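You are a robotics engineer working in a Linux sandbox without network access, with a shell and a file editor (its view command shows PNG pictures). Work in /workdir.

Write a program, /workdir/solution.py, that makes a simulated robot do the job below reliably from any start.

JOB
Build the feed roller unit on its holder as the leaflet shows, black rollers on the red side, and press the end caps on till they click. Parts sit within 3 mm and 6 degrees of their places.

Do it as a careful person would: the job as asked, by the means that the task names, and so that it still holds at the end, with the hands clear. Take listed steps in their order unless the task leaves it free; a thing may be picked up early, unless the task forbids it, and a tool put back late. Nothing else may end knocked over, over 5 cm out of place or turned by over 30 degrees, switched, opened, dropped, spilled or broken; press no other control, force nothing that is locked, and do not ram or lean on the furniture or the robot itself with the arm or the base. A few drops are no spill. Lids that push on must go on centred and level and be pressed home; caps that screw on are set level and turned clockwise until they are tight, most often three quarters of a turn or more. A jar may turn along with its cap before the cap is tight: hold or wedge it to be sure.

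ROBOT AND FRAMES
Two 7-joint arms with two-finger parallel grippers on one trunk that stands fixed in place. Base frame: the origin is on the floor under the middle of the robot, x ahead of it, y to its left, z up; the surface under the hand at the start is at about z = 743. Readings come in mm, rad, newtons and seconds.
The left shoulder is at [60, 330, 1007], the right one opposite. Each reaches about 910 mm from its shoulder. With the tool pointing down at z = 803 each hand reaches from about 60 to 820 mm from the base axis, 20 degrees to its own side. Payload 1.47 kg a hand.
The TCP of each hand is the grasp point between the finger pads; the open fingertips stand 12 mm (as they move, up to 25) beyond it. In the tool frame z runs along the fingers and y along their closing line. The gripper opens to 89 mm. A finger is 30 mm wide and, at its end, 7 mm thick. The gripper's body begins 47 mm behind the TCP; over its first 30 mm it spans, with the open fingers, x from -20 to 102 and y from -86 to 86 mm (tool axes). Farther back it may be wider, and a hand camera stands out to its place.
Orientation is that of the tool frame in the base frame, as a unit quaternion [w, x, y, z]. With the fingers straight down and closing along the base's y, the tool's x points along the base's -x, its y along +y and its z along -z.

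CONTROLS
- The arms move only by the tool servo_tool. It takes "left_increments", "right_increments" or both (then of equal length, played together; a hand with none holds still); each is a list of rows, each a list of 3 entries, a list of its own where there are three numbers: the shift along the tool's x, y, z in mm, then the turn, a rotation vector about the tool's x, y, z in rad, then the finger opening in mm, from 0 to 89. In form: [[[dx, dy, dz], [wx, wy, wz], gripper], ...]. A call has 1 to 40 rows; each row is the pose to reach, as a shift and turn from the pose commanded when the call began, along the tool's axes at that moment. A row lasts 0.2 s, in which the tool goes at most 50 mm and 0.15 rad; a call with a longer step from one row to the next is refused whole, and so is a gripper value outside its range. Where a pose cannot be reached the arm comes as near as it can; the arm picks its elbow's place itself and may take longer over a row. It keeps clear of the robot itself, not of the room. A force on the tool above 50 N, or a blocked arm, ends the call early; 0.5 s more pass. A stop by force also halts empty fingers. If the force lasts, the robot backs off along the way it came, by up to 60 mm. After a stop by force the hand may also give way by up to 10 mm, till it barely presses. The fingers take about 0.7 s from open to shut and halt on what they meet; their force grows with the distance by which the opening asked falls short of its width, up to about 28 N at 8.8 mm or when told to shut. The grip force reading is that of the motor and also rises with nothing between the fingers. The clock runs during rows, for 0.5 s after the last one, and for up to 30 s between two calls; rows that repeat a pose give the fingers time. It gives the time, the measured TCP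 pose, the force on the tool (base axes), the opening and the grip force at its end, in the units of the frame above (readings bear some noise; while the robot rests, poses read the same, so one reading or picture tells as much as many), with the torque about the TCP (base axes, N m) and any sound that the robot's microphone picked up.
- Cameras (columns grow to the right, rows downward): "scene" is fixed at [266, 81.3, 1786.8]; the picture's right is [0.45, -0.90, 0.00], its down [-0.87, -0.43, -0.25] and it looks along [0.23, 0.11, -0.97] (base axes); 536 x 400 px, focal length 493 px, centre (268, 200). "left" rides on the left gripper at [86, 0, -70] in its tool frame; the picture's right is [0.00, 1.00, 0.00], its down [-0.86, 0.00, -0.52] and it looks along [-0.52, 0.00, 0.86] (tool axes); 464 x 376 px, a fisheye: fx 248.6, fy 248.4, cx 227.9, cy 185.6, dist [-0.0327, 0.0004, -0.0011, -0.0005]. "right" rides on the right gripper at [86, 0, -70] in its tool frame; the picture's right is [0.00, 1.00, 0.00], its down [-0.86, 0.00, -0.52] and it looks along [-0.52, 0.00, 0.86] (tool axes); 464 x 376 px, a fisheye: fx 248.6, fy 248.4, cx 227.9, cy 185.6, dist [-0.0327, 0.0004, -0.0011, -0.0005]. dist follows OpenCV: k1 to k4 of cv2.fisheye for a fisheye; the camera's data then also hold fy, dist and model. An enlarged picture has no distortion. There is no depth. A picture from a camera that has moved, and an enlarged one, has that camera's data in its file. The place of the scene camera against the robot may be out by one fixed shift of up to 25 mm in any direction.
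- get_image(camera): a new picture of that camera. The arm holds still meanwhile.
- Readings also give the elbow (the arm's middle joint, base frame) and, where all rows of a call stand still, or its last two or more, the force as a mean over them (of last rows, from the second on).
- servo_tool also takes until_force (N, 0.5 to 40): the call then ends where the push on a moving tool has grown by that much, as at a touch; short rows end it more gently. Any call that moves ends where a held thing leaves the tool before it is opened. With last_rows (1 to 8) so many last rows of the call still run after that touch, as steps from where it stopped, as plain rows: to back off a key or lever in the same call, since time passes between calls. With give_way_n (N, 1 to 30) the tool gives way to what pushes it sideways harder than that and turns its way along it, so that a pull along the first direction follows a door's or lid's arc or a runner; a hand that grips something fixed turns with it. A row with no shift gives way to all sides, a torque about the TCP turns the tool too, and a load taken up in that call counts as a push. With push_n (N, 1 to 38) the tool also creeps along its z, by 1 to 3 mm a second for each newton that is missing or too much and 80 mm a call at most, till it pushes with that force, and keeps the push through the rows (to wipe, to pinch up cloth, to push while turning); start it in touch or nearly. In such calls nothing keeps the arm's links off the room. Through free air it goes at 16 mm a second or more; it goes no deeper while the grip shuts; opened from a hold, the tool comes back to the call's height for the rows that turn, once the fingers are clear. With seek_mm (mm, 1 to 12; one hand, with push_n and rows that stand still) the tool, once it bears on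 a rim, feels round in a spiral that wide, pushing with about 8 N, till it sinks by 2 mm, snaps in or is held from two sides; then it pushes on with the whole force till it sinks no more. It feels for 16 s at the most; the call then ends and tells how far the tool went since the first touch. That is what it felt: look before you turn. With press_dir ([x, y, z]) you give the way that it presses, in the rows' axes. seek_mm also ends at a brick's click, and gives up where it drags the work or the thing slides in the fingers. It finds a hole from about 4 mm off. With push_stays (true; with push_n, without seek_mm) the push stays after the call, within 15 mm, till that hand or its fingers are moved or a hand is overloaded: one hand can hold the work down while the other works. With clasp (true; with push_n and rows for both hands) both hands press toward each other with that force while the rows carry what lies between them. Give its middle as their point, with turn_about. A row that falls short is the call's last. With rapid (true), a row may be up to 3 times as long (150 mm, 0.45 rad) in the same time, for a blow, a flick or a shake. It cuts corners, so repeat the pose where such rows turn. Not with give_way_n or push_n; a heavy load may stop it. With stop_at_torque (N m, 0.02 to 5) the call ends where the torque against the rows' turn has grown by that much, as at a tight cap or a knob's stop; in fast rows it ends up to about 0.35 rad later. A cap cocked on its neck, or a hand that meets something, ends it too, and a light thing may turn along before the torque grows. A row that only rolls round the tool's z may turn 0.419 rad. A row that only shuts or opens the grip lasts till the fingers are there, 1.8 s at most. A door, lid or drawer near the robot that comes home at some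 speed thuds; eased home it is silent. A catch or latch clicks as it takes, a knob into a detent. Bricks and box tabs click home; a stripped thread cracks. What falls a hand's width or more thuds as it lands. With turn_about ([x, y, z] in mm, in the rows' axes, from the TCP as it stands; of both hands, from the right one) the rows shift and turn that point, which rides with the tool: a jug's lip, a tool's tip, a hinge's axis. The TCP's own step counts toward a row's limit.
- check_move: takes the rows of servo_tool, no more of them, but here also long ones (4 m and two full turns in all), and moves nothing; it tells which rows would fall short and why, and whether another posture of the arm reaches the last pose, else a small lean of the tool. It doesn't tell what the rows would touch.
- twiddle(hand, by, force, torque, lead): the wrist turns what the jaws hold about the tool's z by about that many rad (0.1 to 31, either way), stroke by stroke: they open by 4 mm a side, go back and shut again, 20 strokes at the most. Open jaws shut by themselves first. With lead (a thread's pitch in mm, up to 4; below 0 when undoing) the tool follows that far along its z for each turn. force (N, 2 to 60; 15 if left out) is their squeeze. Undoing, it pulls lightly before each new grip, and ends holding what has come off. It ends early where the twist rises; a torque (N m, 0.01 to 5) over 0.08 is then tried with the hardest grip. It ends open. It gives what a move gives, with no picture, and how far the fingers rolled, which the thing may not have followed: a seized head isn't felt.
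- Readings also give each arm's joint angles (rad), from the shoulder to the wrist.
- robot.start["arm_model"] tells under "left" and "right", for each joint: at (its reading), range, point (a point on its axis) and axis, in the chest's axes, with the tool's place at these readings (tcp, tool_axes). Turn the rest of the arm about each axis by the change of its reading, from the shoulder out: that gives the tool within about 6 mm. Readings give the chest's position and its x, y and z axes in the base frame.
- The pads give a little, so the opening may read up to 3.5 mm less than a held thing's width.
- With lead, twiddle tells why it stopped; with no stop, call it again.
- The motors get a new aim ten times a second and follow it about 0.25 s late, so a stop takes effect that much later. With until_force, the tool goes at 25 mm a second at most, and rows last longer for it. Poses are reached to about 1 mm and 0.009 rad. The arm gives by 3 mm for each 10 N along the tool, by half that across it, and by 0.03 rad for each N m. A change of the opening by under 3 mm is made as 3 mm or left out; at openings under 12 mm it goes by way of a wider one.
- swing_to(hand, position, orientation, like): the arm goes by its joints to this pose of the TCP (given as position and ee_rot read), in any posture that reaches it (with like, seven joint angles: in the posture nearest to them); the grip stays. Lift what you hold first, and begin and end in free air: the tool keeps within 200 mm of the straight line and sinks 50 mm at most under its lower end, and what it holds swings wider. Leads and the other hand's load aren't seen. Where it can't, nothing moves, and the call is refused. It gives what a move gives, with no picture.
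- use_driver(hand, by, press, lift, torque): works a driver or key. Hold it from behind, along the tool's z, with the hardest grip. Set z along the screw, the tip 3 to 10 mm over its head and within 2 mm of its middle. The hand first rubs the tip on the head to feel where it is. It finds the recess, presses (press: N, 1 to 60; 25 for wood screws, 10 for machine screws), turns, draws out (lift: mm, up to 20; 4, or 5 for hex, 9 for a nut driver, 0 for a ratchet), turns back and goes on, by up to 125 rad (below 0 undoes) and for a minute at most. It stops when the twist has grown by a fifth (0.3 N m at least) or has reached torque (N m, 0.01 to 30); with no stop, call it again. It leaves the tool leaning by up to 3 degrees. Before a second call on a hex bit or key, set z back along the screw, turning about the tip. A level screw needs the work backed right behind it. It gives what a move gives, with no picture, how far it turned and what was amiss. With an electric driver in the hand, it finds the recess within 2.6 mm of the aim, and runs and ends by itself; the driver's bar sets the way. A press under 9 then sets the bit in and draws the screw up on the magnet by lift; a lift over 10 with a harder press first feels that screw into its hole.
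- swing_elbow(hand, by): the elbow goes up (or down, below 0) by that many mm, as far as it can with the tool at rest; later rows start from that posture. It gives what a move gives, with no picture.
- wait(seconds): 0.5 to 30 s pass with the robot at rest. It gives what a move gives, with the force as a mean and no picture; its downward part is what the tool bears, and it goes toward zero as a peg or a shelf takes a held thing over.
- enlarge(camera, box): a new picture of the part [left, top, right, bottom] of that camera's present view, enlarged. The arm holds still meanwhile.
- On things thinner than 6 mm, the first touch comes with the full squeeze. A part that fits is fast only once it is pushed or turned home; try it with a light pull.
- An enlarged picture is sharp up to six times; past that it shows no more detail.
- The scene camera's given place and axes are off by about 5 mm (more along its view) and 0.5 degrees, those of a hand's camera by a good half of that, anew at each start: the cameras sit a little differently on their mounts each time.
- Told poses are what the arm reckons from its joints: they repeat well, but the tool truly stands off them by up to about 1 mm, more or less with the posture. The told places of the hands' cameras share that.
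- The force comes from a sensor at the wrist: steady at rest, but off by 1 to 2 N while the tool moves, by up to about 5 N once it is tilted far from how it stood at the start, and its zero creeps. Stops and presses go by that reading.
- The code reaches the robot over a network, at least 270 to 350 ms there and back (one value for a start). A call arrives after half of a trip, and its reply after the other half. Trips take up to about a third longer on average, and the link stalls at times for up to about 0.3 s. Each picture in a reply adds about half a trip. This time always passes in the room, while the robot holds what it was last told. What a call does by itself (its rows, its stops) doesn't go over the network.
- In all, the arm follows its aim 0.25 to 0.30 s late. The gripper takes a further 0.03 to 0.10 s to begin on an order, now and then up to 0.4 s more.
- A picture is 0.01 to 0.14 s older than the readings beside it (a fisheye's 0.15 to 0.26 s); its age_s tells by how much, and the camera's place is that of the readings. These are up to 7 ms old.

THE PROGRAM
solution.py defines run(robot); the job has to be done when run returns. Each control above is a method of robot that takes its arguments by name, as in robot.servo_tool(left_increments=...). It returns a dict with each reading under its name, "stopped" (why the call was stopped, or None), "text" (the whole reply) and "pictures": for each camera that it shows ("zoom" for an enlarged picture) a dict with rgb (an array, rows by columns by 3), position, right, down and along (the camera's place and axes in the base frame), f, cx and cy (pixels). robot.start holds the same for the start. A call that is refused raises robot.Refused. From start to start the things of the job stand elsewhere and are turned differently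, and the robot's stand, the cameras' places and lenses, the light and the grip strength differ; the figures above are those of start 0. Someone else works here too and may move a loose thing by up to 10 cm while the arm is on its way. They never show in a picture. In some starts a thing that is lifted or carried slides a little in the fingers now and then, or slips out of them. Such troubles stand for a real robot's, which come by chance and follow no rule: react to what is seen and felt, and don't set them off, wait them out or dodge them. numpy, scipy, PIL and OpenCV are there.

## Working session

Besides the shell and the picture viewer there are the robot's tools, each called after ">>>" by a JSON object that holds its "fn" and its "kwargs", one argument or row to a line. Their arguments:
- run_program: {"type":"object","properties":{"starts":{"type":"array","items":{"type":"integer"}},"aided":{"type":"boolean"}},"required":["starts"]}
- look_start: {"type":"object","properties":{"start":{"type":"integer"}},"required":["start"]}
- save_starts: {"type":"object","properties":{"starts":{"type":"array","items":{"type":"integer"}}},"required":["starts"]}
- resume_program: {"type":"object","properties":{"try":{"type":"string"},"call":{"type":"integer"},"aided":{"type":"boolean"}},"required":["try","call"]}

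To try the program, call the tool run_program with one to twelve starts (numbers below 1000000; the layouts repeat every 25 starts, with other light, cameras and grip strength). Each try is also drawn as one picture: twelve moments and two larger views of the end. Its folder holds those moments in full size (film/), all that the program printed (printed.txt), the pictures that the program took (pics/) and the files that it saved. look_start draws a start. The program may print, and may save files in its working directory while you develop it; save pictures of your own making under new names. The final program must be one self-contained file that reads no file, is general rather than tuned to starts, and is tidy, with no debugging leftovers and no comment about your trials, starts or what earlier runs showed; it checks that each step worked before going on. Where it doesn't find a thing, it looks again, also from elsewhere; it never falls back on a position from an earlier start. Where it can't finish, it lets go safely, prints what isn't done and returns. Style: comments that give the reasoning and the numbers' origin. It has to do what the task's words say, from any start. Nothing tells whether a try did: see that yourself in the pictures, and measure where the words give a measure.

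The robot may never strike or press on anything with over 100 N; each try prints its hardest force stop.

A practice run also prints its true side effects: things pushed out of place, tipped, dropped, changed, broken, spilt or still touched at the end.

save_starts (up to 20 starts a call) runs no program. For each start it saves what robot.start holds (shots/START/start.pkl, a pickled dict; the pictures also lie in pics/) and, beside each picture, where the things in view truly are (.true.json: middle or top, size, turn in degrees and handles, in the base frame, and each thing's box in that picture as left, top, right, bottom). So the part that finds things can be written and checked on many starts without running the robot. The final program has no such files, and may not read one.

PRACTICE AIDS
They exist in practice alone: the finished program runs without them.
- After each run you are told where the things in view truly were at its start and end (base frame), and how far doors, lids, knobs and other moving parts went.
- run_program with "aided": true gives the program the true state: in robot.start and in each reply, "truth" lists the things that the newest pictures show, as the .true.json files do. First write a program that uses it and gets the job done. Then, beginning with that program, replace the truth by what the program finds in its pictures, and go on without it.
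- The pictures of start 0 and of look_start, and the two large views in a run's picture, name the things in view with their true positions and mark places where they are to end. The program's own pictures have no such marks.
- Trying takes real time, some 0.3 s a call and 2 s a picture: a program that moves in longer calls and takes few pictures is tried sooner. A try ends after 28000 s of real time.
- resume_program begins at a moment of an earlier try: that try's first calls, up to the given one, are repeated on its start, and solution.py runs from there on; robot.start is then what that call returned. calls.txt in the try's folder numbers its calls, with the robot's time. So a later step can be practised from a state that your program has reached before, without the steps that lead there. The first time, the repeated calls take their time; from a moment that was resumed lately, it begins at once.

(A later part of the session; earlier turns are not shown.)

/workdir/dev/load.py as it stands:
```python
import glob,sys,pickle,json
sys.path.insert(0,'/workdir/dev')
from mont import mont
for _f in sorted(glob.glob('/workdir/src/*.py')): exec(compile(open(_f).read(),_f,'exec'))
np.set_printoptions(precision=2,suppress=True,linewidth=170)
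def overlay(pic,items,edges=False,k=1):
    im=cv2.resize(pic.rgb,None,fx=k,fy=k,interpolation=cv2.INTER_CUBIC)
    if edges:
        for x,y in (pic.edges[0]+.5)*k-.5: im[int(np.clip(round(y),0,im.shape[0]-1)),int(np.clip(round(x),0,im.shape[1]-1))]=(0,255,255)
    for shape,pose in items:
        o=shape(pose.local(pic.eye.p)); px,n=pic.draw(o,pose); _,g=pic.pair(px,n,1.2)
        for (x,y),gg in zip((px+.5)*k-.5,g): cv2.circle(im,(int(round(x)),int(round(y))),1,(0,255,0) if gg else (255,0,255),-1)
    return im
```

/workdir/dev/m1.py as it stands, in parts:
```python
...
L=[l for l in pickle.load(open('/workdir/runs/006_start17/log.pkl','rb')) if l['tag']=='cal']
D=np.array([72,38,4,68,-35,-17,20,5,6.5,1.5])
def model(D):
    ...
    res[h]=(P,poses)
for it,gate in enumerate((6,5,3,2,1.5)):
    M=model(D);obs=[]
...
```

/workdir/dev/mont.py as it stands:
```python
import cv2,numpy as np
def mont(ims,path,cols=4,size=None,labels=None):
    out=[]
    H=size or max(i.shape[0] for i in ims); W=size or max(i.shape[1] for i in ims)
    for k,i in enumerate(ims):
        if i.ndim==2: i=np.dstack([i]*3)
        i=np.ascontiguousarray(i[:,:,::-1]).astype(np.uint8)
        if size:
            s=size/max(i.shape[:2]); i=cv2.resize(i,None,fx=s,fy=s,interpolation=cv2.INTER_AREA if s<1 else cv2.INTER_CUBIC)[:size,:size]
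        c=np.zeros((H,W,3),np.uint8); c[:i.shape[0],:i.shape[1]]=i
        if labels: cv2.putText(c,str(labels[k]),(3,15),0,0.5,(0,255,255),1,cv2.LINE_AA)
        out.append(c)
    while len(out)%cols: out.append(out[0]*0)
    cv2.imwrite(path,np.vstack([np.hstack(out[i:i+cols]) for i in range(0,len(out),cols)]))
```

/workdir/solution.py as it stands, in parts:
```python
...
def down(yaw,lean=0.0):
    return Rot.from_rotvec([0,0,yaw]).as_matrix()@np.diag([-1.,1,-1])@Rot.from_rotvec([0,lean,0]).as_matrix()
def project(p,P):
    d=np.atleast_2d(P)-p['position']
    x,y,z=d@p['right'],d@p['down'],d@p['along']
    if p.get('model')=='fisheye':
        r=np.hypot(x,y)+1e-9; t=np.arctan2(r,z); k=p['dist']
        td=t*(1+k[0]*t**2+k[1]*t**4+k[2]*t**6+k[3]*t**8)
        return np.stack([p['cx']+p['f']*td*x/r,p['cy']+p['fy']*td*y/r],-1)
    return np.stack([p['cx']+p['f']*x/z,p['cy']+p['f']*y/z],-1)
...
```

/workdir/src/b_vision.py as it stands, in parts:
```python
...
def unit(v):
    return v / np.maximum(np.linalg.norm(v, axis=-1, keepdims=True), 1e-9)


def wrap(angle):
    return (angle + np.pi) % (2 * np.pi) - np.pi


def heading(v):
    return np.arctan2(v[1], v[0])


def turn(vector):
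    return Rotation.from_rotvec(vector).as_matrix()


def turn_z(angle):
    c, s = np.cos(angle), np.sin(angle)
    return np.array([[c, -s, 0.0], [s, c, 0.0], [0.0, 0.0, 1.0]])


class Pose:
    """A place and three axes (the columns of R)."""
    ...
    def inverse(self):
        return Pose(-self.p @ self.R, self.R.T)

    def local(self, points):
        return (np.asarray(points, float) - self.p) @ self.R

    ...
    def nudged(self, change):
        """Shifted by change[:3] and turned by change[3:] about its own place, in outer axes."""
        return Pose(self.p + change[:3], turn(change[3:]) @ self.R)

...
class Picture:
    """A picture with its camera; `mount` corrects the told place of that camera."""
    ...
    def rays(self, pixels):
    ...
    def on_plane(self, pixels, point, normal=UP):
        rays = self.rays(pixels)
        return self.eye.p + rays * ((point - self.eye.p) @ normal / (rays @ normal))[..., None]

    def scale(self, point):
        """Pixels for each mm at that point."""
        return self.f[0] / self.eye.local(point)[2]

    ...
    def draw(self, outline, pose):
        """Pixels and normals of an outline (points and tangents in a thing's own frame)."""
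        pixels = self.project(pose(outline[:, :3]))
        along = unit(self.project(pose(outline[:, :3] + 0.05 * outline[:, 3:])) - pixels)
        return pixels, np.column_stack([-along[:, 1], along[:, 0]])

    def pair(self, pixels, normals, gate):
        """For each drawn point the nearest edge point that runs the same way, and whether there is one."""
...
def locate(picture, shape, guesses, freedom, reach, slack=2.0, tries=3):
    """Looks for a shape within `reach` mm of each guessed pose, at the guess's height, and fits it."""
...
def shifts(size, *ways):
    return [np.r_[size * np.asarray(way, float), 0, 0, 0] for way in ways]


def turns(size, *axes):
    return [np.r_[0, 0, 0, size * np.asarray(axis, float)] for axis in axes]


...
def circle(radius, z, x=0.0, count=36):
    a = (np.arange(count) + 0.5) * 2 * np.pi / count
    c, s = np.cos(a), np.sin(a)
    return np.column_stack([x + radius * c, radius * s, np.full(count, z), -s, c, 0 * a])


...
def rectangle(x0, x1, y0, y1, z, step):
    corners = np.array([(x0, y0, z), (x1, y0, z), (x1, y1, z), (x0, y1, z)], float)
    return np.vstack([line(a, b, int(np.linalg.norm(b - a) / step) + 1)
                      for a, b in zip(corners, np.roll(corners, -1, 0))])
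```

View /workdir/tmp/a.png

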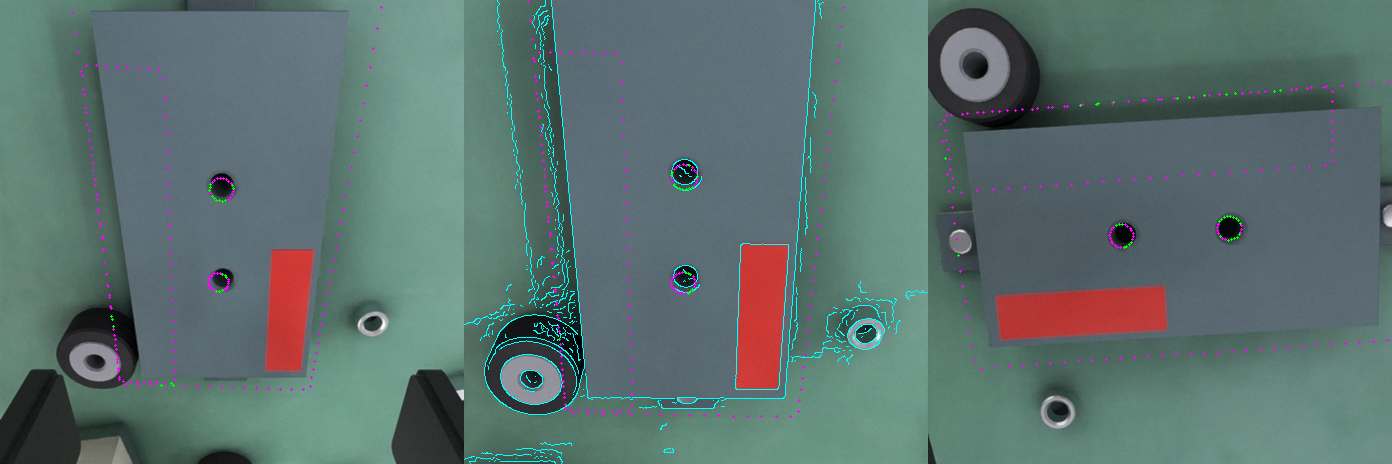

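```bash
cd /workdir/dev && sed -i 's/D=np.array(\[72,38,4,68,-35,-17/D=np.array([72,38,5,69,18,36/' m1.py && sed -i '1s/^/import os; os.environ["OPENBLAS_NUM_THREADS"]="1"\n/' load.py && time python3 m1.py | grep -v '^\(left\|right\) \[[0-9. ]*\] 0'
```

```text
[74.91 39.94  5.7  70.2  19.82 37.26 20.17  4.49  6.5   1.22]
[80.43 43.14  5.99 76.58 21.06 40.06 21.19  4.66  6.5   1.6 ]
[86.3  46.3   5.9  82.61 21.32 43.   22.02  4.85  6.5   2.07]
[96.26 51.73  6.23 90.56 22.77 46.28 23.33  5.07  6.5   0.62]
[107.96  63.57   7.37 106.36  25.19  54.35  26.26   5.73   6.5    3.78]
right [642.99  65.68 771.21] [-1.64 -4.95  2.81] [-10.84  19.75 -35.66] [ 3.24  2.22 -3.28]
    [-5.16 12.29 28.51]
    [-5.62 20.62 40.81]
    [-18.31   5.99  46.03]
    [ 7.56 13.34 37.07]
    [14.72 -0.13 39.65]
    [  4.68 -10.36  28.9 ]
    [-0.71  1.64 42.43]
    [-3.02 -0.59 35.03]
    [-7.05 21.47 44.31]
    [-2.72 12.32 30.58]
left [643.31  67.66 772.76] [-2.91 -4.9  -8.33] [ -4.59  11.67 -52.34] [ 0.97 -0.58  9.06]
    [ 2.46 -8.92 20.49]
    [  3.7  -14.37  33.78]
    [-16.53 -18.08  49.99]
    [15.24 -4.78 33.77]
    [12.93 10.   35.83]
    [-3.69 11.17 21.88]
    [ 0.93  0.04 25.78]
    [ 2.48 -1.99 45.48]
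    [  7.92 -23.05  28.63]
    [ 2.05 -9.32 19.65]
[1.28 2.15 2.18 1.26 0.91 1.08 0.55 0.53 0.86 1.05 0.79 0.45 3.57 0.41 0.86 0.93 1.62 0.8  1.35 0.93]
real	0m8.120s
user	0m7.729s
sys	0m0.297s
```

```bash
cd /workdir/dev && python3 -c "
from load import *
L=[l for l in pickle.load(open('/workdir/runs/006_start17/log.pkl','rb')) if l['tag']=='cal']
H=Pose([636,72,767],turn_z(np.radians(104)))
p=Picture(L[10]['pic'])
print(H.local(p.on_plane([(92,11),(348,10),(306,376),(141,377),(272,249),(313,249),(300,371),(265,371),(221,187),(220,279)],H.p)))
p=Picture(L[16]['pic'])
print(H.local(p.on_plane(np.array([(965,132),(1380,107),(1379,324),(989,347),(996,296),(1165,286),(1167,330),(1001,340),(1123,234),(1229,228)])-[928,0],H.p)))
"
```

```text
[[-78.72 -41.58   0.  ]
 [-78.72  35.96   0.  ]
 [ 67.78  35.85   0.  ]
 [ 68.31 -43.28   0.  ]
 [  0.81  16.56   0.  ]
 [  0.85  32.88   0.  ]
 [ 64.63  32.73   0.  ]
 [ 64.61  16.1    0.  ]
 [-24.36  -3.35   0.  ]
 [ 14.47  -4.4    0.  ]]
[[ 65.85 -45.11   0.  ]
 [-80.81 -44.21   0.  ]
 [-81.    34.07   0.  ]
 [ 66.84  33.54   0.  ]
 [ 61.86  14.17   0.  ]
 [ -1.36  14.44   0.  ]
 [ -1.05  31.26   0.  ]
 [ 61.97  31.11   0.  ]
 [ 12.77  -5.74   0.  ]
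 [-26.04  -5.44   0.  ]]
```

```bash
cd /workdir/dev && sed -i 's/D=np.array(\[72,38,5,69,18,36,20,5/D=np.array([73,39,6,69.5,20,36.5,19.5,4.8/; s/636,72,767/641,68,767/g; s/(6,5,3,2,1.5)/(3,2,2,1.5,1.5)/' m1.py && time python3 m1.py | grep -v '^\(left\|right\) \[[0-9. ]*\] 0.[789]'
```

```text
[75.01 40.01  5.82 70.31 19.91 37.34 20.03  4.39  6.5   1.56]
[74.95 39.97  5.8  70.2  19.88 37.3  20.01  4.36  6.5   1.59]
[74.95 39.97  5.81 70.21 19.88 37.3  20.01  4.36  6.5   1.59]
[74.96 39.97  5.81 70.22 19.89 37.31 20.02  4.37  6.5   1.58]
right [644.71  70.28 769.41] 1.0
right [641.37  71.55 769.41] 1.0
right [646.11  66.59 769.51] 1.0
right [644.63  69.96 768.96] 1.0
left [640.3   69.18 764.07] 1.0
left [640.27  69.06 764.06] 1.0
left [641.81  70.59 763.85] 1.0
left [640.55  66.75 763.94] 1.0
left [642.71  65.96 763.92] 1.0
left [644.32  67.72 763.72] 1.0
left [640.13  68.63 764.95] 1.0
left [640.1   68.86 764.05] 1.0
[74.96 39.97  5.81 70.22 19.89 37.31 20.02  4.37  6.5   1.58]
right [642.1   67.58 766.12] [0.09 0.53 0.36] [-4.12 -0.25  3.97] [-0.08  0.31 -0.84]
    [ 0.03 -0.07  0.21]
    [-0.   -0.01 -0.13]
    [ 0.18  0.18 -0.09]
    [ 0.23 -0.08 -0.06]
    [-0.07 -0.26 -0.2 ]
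    [ 0.11 -0.18  0.45]
    [-0.16  0.13 -0.07]
    [-0.28  0.09  0.16]
    [ 0.08 -0.32 -0.57]
    [-0.07  0.06 -0.06]
left [642.37  68.36 767.08] [0.19 0.28 0.01] [-1.83  0.08 -3.28] [-0.16 -0.   -0.3 ]
    [0.09 0.16 0.07]
    [0.08 0.3  0.14]
    [ 0.13  0.11 -0.13]
    [-0.13 -0.09 -0.07]
    [ 0.02 -0.18 -0.09]
    [-0.16  0.08 -0.27]
    [ 0.08 -0.03 -0.12]
    [-0.06  0.09 -0.18]
    [ 0.05 -0.83  0.76]
    [-0.08 -0.19  0.03]
[0.17 0.09 0.19 0.23 0.18 0.14 0.17 0.28 0.14 0.14 0.16 0.18 0.15 0.15 0.13 0.2  0.14 0.15 0.26 0.17]
real	0m6.311s
user	0m5.969s
sys	0m0.330s
```

```bash
cd /workdir
cat > src/c_arm.py <<'EOF'


# --------------------------------------------------------------------------------------
# Arms
# --------------------------------------------------------------------------------------
# A stance of the tool is (x, y, z, azimuth, lean). The azimuth is the side on which the hand's
# camera stands; the lean tips the fingers toward that side. The pads stay upright at any lean,
# so a leaning hand still holds a part upright, and it reaches up to 140 mm farther.

# From arm_model: shoulder to wrist when stretched, and the wrist's place behind and beside the TCP.
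ARM_LENGTH, WRIST_BEHIND, WRIST_BESIDE = 648.9, 247.0, 76.0
# The last joint turns 175 degrees either way from "camera outward"; the elbow's swing uses up 35.
MAX_TWIST = np.radians(140)
# The camera looks 31 degrees across the fingers, so at this lean it looks straight down.
PLUMB_LEAN = np.radians(31.1)


class Trouble(Exception):
    """A step did not work out."""


def tool_pose(stance):
    c, s = np.cos(stance[4]), np.sin(stance[4])
    return Pose(stance[:3], turn_z(stance[3]) @ np.array([[c, 0, s], [0, -1, 0], [s, 0, -c]]))


def stance_for(point, in_tool, azimuth, lean):
    """The stance that brings a point of the tool frame to a point of the room."""
    axes = tool_pose([0, 0, 0, azimuth, lean]).R
    return np.r_[point - axes @ np.asarray(in_tool, float), azimuth, lean]


def raised(stance, height):
    return stance + [0, 0, height, 0, 0]


def finger_length(opening):
    """Fingertips beyond the TCP: they swing on 57 mm links, from 25 mm at 16 mm open to 12 at 89."""
    return np.sqrt(57.0 ** 2 - ((opening - 16) / 2) ** 2) - 32.0


def hand_boxes(inner, outer):
    """The hand as boxes (x0, x1, |y|0, |y|1, z0, z1), its fingers anywhere between two openings.

    Sizes are from the robot's description and from side views of the gripper.
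    """
    tip, a, b = finger_length(inner), inner / 2, outer / 2
    return np.array([
        (-15, 15, a, b + 7, tip - 13, tip),  # fingertips
        (-15, 15, a, b + 14, tip - 42, tip - 12),  # fingers
        (-17, 17, a, b + 21, tip - 56, tip - 41),  # hinges
        (-17, 17, a, b + 39, tip - 66, tip - 54),  # links
        (-17, 17, a, 57 + 0.34 * outer, -100, tip - 64),  # knuckles
        (-34, 34, 0, 56, -160, -47),  # body
        (-59, -33, 0, 20, -128, -84),  # box on its back
        (33, 85, 0, 10, -135, -82),  # camera strut
        (72, 116, 0, 18, -102, -60),  # camera
        (-50, 50, 0, 55, -300, -160),  # flange and wrist
    ], float)


class Arm:
    def __init__(self, cell, side):
        self.cell, self.side = cell, side
        self.sign = 1 if side == "left" else -1
        self.shoulder = np.add(cell.readings["chest position"], [60.0, 330.0 * self.sign, 0.0])
        self.opening = 89.0
        self.lens = Picture(cell.call("get_image", camera=side)["pictures"][side])
        self.told_mount = self.pose.inverse() * self.lens.told
        self.mount = Pose()  # correction of the told camera, found by calibration
        self.holder = None  # the holder's pose as this arm's joints reckon it

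    def reading(self, name):
        return np.array(self.cell.readings[f"{self.side}_{name}"], float)

    @property
    def pose(self):
        return Pose(self.reading("position"), Rotation.from_quat(np.roll(self.reading("ee_rot"), -1)).as_matrix())

    @property
    def stance(self):
        pose = self.pose
        azimuth = heading(pose.R[:, 1]) + np.pi / 2
        # The last joint tells on which side of its stop the hand is, and so which way it can turn.
        about = heading(pose.p - self.reading("elbow")) + self.sign * self.reading("joint angles")[6]
        return np.r_[pose.p, about + wrap(azimuth - about), np.arctan2(pose.R[2, 0], -pose.R[2, 2])]

    def outward(self, point):
        return heading(point[:2] - self.shoulder[:2])

    def unwound(self, stance):
        out = self.outward(stance)
        return np.r_[stance[:3], out + wrap(stance[3] - out), stance[4]]

    def wrist(self, stance):
        pose = tool_pose(stance)
        on_axis = pose([0, 0, -WRIST_BEHIND])
        back = self.shoulder - on_axis
        return on_axis + WRIST_BESIDE * unit(back - (back @ pose.R[:, 2]) * pose.R[:, 2])

    def slack(self, stance):
        """How much farther the arm could stretch."""
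        return ARM_LENGTH - np.linalg.norm(self.wrist(stance) - self.shoulder)

    def reaches(self, stance, slack=14.0):
        return self.slack(stance) > slack and abs(wrap(stance[3] - self.outward(stance))) < MAX_TWIST

    def within_reach(self, stance):
        """The stance, drawn level toward the shoulder as far as is needed to reach it."""
        stance = np.array(stance, float)
        for _ in range(4):
            stance[:2] += max(8.0 - self.slack(stance), 0) * unit(self.shoulder[:2] - stance[:2])
        return stance

    def path(self, stances, step=45.0):
        """One stance for each row: straight legs that start and end gently, so no corner is cut."""
        rows = []
        for a, b in zip(stances, stances[1:]):
            length = max(np.linalg.norm(b[:3] - a[:3]) / step, np.linalg.norm(b[3:] - a[3:]) / 0.135)
            speeds = np.ones(max(int(np.ceil(length)), 1))
            if step > 10 and length > 0.3:
                speeds = np.r_[0.4, np.ones(int(np.ceil(max(length - 0.8, 0)))), 0.4]
            rows += [self.within_reach(a + (b - a) * t) for t in np.cumsum(speeds) / speeds.sum()]
        return rows

    def play(self, stances, **options):
        """Runs the rows, in as many calls as they need. Tells whether all of them ran."""
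        stances = list(stances)
        while stances:
            start, rows, last = self.pose.inverse(), [], Pose()
            while stances and len(rows) < 40 and Rotation.from_matrix(last.R).magnitude() < 2.8:
                step = last.inverse() * start * tool_pose(stances[0])
                twist = Rotation.from_matrix(step.R).as_rotvec()
                # A row may go 50 mm and 0.15 rad; a longer step is split.
                parts = np.ceil(max(np.linalg.norm(step.p) / 49, np.linalg.norm(twist) / 0.145, 1))
                if parts == 1:
                    stances.pop(0)
                last = last * Pose(step.p / parts, turn(twist / parts))
                rows.append([last.p.tolist(), Rotation.from_matrix(last.R).as_rotvec().tolist(), float(self.opening)])
            if self.cell.call("servo_tool", **{f"{self.side}_increments": rows}, **options)["stopped"]:
                return False
        return True

    def move(self, *stances, step=45.0, settle=0, **options):
        rows = self.path([self.stance] + [self.unwound(s) for s in stances], step)
        return self.play(rows + rows[-1:] * settle, **options)

    def grip(self, opening):
        self.opening = opening
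        self.cell.call("servo_tool", **{f"{self.side}_increments": [[[0, 0, 0], [0, 0, 0], float(opening)]] * 2})
        return float(self.reading("width"))

    def snapshot(self):
        return Picture(self.cell.call("get_image", camera=self.side)["pictures"][self.side], self.mount)

    def zoom(self, points, margin):
        """An enlarged picture of those points and `margin` mm around them."""
        eye = self.pose * self.told_mount * self.mount
        around = margin * np.array([eye.R[:, 0], -eye.R[:, 0], eye.R[:, 1], -eye.R[:, 1]])
        pixels = self.lens.project((np.atleast_2d(points)[:, None] + around).reshape(-1, 3), eye)
        # A box under a sixth of the picture's width shows no more detail.
        half = np.clip(np.ptp(pixels, axis=0).max() / 2, self.lens.size[0] / 12, self.lens.size[1] / 2 - 1)
        middle = np.clip((pixels.min(0) + pixels.max(0)) / 2, half + 0.5, self.lens.size - half - 0.5)
        box = np.r_[middle - half, middle + half].tolist()
        return Picture(self.cell.call("enlarge", camera=self.side, box=box)["pictures"]["zoom"], self.mount)


class Cell:
    """The link to the robot, with its newest readings."""

    def __init__(self, robot):
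        self.robot = robot
        self.readings = dict(robot.start)
        self.replies = []
        self.arms = [Arm(self, "left"), Arm(self, "right")]

    def call(self, control, **arguments):
        try:
            reply = getattr(self.robot, control)(**arguments)
        except self.robot.Refused as refusal:
            raise Trouble(f"{control} was refused: {refusal}") from refusal
        self.readings.update(reply)
        self.replies.append(reply["text"])
        return reply
EOF
cat > src/d_parts.py <<'EOF'


# --------------------------------------------------------------------------------------
# The things (sizes in mm, measured in calibrated close-ups)
# --------------------------------------------------------------------------------------
# The holder's frame lies in the middle of its top; x points to the red side, y to the red label.
HOLDER_HEIGHT, SHAFT_X = 26.0, 20.0
LABEL = np.array([38.0, 28.6, 0.0])
HOLDER_OUTLINE = np.vstack([rectangle(-75, 75, -40, 40, 0, 5), rectangle(5.8, 70.2, 19.9, 37.3, 0, 2.5),
                            circle(4.4, -1.6, SHAFT_X, 20), circle(4.4, -1.6, -SHAFT_X, 20)])
HOLDER_CORNERS = np.array([(x, y, 0) for x in (-75, 75) for y in (-40, 40)], float)


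def holder_shape(_eye):
    return HOLDER_OUTLINE
EOF
cat > src/e_find.py <<'EOF'


# --------------------------------------------------------------------------------------
# Finding things
# --------------------------------------------------------------------------------------

def blobs(picture, mask, height):
    """Middle, direction, length and width of each patch of a mask, taken to lie at that height."""
    contours, _ = cv2.findContours(mask.astype(np.uint8), cv2.RETR_LIST, cv2.CHAIN_APPROX_NONE)
    for contour in contours:
        if len(contour) >= 12 and picture.rays(contour[:, 0])[:, 2].max() < -0.15:
            points = picture.on_plane(contour[:, 0], height * UP)
            middle, (a, b), angle = cv2.minAreaRect(points[:, :2].astype(np.float32))
            yield np.r_[middle, height], np.radians(angle + 90 * (a < b)), max(a, b), min(a, b)


def holder_guesses(picture, height):
    """Poses of the holder that would explain a red patch the size of its label (64 x 17 mm)."""
    red, green, blue = np.moveaxis(picture.rgb.astype(float), 2, 0)
    mask = (red > 1.4 * green) & (red > 1.25 * blue) & (red > 45)
    for middle, angle, length, width in blobs(picture, mask, height):
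        if 45 < length < 85 and 9 < width < 28:
            for axes in (turn_z(angle), turn_z(angle + np.pi)):
                yield locate(picture, holder_shape, [Pose(middle - axes @ LABEL, axes)],
                             SLIDE + shifts(5, UP) + turns(0.05, UP), 8, slack=2.5)


def calibrate(pictures, poses):
    """The error of a hand camera's mount, and the holder's pose, from several views of the holder.

    Only the true mount makes views from different sides and leans agree on one place.
    """
    pairs = []
    for picture, pose in zip(pictures, poses):
        pixels, normals = picture.draw(HOLDER_OUTLINE, pose)
        found, good = picture.pair(pixels, normals, 1.5)
        pairs.append((picture, HOLDER_OUTLINE[good, :3], found[good], normals[good]))
    first = Pose(poses[0].p, turn_z(heading(poses[0].R[:, 0])))
    # Likely sizes: the holder is level; the mount is off by some 3 mm and 0.3 degrees.
    likely = np.array([50, 50, 50, 0.002, 0.002, 1, 3, 3, 3, 0.005, 0.005, 0.005])

    def misses(x):
        holder, mount = first.nudged(x[:6]), Pose().nudged(x[6:])
        return np.concatenate([
            np.sum((picture.project(holder(points), picture.told * mount) - found) * normals, 1)
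            / picture.scale(holder.p) for picture, points, found, normals in pairs] + [x / likely])

    result = least_squares(misses, np.zeros(12), x_scale=likely)
    holder = first.nudged(result.x[:6] * [1, 1, 1, 0, 0, 1])
    return Pose().nudged(result.x[6:]), holder, np.sqrt(np.mean(result.fun[:-12] ** 2))
EOF
cat > src/g_job.py <<'EOF'


class Job:
    def __init__(self, robot):
        self.cell = Cell(robot)
        self.arms = self.cell.arms
        self.table = 743.0  # as told, to some 10 mm, until the holder has been measured
        self.holder = None

    def rest(self, arm):
        """A stance beside the work, out of the other arm's way."""
        return np.array([330.0, 520.0 * arm.sign, self.table + 280, 0.0, 0.0])

    def overhead(self, arm, point, height, azimuth, lean):
        """The stance that has the camera `height` above the table and the point well ahead of the fingers."""
        sight = tool_pose([0, 0, 0, azimuth, lean]).R @ unit(np.array([-0.42, 0, 1]))
        eye = point + sight * (self.table + height - point[2]) / sight[2]
        return stance_for(eye, arm.told_mount.p, azimuth, lean)

    def find_holder(self):
        height = self.table + HOLDER_HEIGHT
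        pictures = [Picture(data) for data in self.cell.robot.start["pictures"].values()]
        guesses = [guess for picture in pictures for guess in holder_guesses(picture, height)]
        self.holder = max(guesses, key=lambda guess: guess[1])[0]
        print([(g.p.round(), round(s, 2)) for g, s in guesses])

    def calibrate(self, arm):
        pictures, poses = [], []
        for side, lean, height in ((-2.0, 0.0, 290), (-1.2, 0.6, 300), (0.0, 0.0, 290), (0.0, 0.7, 380), (1.2, 0.6, 300), (2.0, 0.0, 290)):
            arm.move(self.overhead(arm, self.holder.p, height, arm.outward(self.holder.p) + arm.sign * side, lean), settle=2)
            picture = arm.zoom(self.holder(HOLDER_CORNERS), 10)
            pose, support = max(holder_guesses(picture, self.holder.p[2]), key=lambda guess: guess[1], default=(None, 0))
            print('cal', arm.side, arm.stance.round(2), pose and pose.p.round(1), round(support, 2), arm.reading('joint angles'), arm.reading('elbow'))
            if support > 0.5:
                pictures.append(picture)
                poses.append(pose)
        arm.mount, arm.holder, miss = calibrate(pictures, poses)
        print('CAL', arm.side, arm.mount.p.round(2), np.degrees(Rotation.from_matrix(arm.mount.R).as_rotvec()).round(2), arm.holder.p.round(2), round(miss, 2))
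        self.holder = arm.holder
        self.table = self.holder.p[2] - HOLDER_HEIGHT
EOF
cat > dev/rec.py <<'EOF'

# ---- dev only: record all pictures
import pickle, time
np.set_printoptions(precision=2,suppress=True,linewidth=200,legacy='1.25')
REC=[]; TAG=['']
_call=Cell.call
def _rec_call(self,control,**a):
    r=_call(self,control,**a)
    for c,p in r.get('pictures',{}).items():
        h=a.get('camera')
        REC.append(dict(tag=TAG[0],n=len(self.replies),hand=h,pic={k:v for k,v in p.items() if k!='rgb'},name=c,read={k:v for k,v in self.readings.items() if k.startswith(h)},truth=r.get('truth')))
    return r
Cell.call=_rec_call
def save(**k): pickle.dump(dict(rec=REC,**k),open('log.pkl','wb'))
EOF
cat > dev/p3.py <<'EOF'
def run(robot):
    j=Job(robot); j.find_holder()
    j.arms[1].move(j.rest(j.arms[1]))
    for arm in j.arms:
        TAG[0]='cal'
        j.calibrate(arm)
        H=j.holder
        for x,y in ((0,-130),(290,-130),(290,130),(0,130),(-290,130),(-290,-130)):
            P=H([x,y,-26])
            if min(j.arms,key=lambda a:np.linalg.norm(P-a.shoulder)) is not arm: continue
            az=arm.outward(P)
            eye=P+[0,0,320]-50*turn_z(az)[:,0]
            arm.move(stance_for(eye,arm.told_mount.p,az,PLUMB_LEAN),settle=1)
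            print('station',x,y,arm.stance,arm.reading('joint angles'),arm.reading('elbow'),j.cell.readings['clock'])
            TAG[0]='wide'; arm.snapshot()
            TAG[0]='tile'
            for dx in(-80,80):
                for dy in(-80,80):
                    arm.zoom(P+turn_z(az)@[dx,dy,0],105)
        arm.move(j.rest(arm))
    save(arms={a.side:(a.mount.p,a.mount.R,a.holder.p,a.holder.R) for a in j.arms})
    for a in j.arms: print(a.holder.p)
EOF
cat > build.sh <<'EOF'
#!/bin/sh
cd /workdir; cat src/*.py "$@" > solution.py; python3 -m py_compile solution.py; rm -rf __pycache__; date
EOF
chmod +x build.sh; cd dev; python3 -c "
from load import *
for i in range(25):
    s=pickle.load(open(f'/workdir/shots/{i}/start.pkl','rb'))
    G=[(round(float(sp),2),c[0],g.p.round().tolist(),round(np.degrees(heading(g.R[:,0])))) for c,d in s['pictures'].items() for g,sp in holder_guesses(Picture(d),769)]
    G.sort(reverse=True)
    print(i,G[0],[(g[0],g[1],g[3]) for g in G[1:5]],s['left_joint angles'][6],s['right_joint angles'][6])
"; ../build.sh dev/rec.py dev/p3.py
```

```text
0 (0.99, 's', [559.0, 102.0, 766.0], 96) [(0.96, 'r', 95), (0.96, 'l', 96), (0.47, 's', -83), (0.45, 'l', -85)] -2.536 -2.597
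1 (0.98, 's', [575.0, 86.0, 762.0], 99) [(0.97, 'l', 99), (0.96, 'r', 98), (0.47, 'r', -82), (0.47, 'l', -79)] 2.648 -2.423
2 (0.98, 's', [671.0, -100.0, 764.0], 86) [(0.84, 'l', 86), (0.83, 'r', 86), (0.45, 's', -95), (0.41, 'l', -94)] -2.67 -2.534
3 (0.98, 's', [590.0, 95.0, 768.0], 99) [(0.97, 'l', 99), (0.94, 'r', 100), (0.57, 'l', 106), (0.48, 's', -80)] -2.522 -2.416
4 (0.97, 's', [658.0, -207.0, 761.0], 75) [(0.92, 'r', 75), (0.68, 'l', 137), (0.65, 'l', 76), (0.62, 'l', -46)] -2.508 -2.541
5 (0.98, 's', [626.0, -95.0, 767.0], 86) [(0.9, 'r', 85), (0.74, 'l', 85), (0.48, 's', -94), (0.48, 'r', -94)] -2.464 -2.429
6 (0.97, 's', [620.0, 128.0, 755.0], 103) [(0.95, 'l', 103), (0.93, 'r', 103), (0.64, 'l', -46), (0.5, 'l', 142)] -2.656 -2.583
7 (0.97, 's', [638.0, 80.0, 769.0], 98) [(0.96, 'l', 97), (0.74, 'r', 98), (0.5, 's', -78), (0.48, 'l', 124)] -2.653 -2.625
8 (0.99, 's', [571.0, -160.0, 771.0], 79) [(0.96, 'r', 78), (0.9, 'l', 79), (0.5, 's', -101), (0.42, 'r', -101)] -2.615 -2.443
9 (0.98, 's', [551.0, -98.0, 774.0], 85) [(0.98, 'r', 85), (0.97, 'l', 85), (0.63, 'r', 77), (0.49, 's', -95)] -2.646 -2.601
10 (0.98, 's', [625.0, -56.0, 759.0], 85) [(0.95, 'r', 85), (0.86, 'l', 84), (0.51, 's', -94), (0.46, 'r', -95)] -2.496 -2.435
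11 (0.98, 's', [665.0, -162.0, 770.0], 75) [(0.94, 'r', 75), (0.74, 'l', 75), (0.51, 'l', 121), (0.46, 's', -105)] -2.621 -2.539
12 (0.96, 'r', [627.0, -4.0, 767.0], 94) [(0.93, 's', 93), (0.88, 'l', 94), (0.46, 'l', -86), (0.45, 's', -86)] -2.695 -2.604
13 (0.98, 's', [585.0, -103.0, 768.0], 88) [(0.97, 'r', 87), (0.94, 'l', 88), (0.46, 'r', -92), (0.45, 'l', -91)] -2.492 -2.548
14 (0.95, 's', [574.0, 0.0, 767.0], 91) [(0.94, 'r', 90), (0.91, 'l', 91), (0.58, 'l', -87), (0.43, 's', -87)] 2.138 -2.609
15 (0.96, 's', [678.0, -52.0, 772.0], 88) [(0.81, 'r', 88), (0.8, 'l', 89), (0.5, 'l', -91), (0.48, 's', -91)] -2.618 -2.56
16 (0.99, 's', [559.0, -112.0, 773.0], 82) [(0.95, 'r', 82), (0.93, 'l', 82), (0.52, 'r', 76), (0.45, 'l', -62)] -2.613 -2.52
17 (0.91, 'r', [640.0, 70.0, 769.0], 103) [(0.9, 's', 104), (0.9, 'l', 103), (0.56, 's', -96), (0.55, 's', 80)] -2.45 -2.562
18 (0.97, 's', [619.0, 15.0, 768.0], 104) [(0.94, 'l', 104), (0.9, 'r', 104), (0.54, 'l', 154), (0.49, 's', -76)] -2.646 -2.615
19 (0.96, 's', [637.0, -272.0, 764.0], 79) [(0.81, 'r', 78), (0.8, 'l', 78), (0.63, 's', -154), (0.56, 's', -101)] -2.36 2.449
20 (0.97, 'r', [610.0, -37.0, 774.0], 94) [(0.96, 's', 94), (0.96, 'l', 94), (0.47, 'r', -87), (0.46, 'l', -86)] -2.51 -2.566
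21 (0.97, 'r', [478.0, 56.0, 772.0], 92) [(0.97, 'l', 92), (0.92, 's', 93), (0.67, 'r', 72), (0.54, 's', -89)] 2.758 -2.62
22 (0.97, 'r', [620.0, -20.0, 760.0], 85) [(0.93, 'l', 84), (0.89, 's', 85), (0.48, 's', -95), (0.47, 'l', -96)] -2.625 -2.419
23 (0.93, 'r', [621.0, 60.0, 763.0], 100) [(0.93, 'l', 100), (0.83, 's', 100), (0.46, 'l', -80), (0.44, 'r', -80)] -2.34 -2.677
24 (0.98, 's', [677.0, -10.0, 761.0], 96) [(0.84, 'l', 95), (0.82, 'r', 95), (0.52, 's', -85), (0.51, 'r', -83)] -2.625 -2.477
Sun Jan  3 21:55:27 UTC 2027
```

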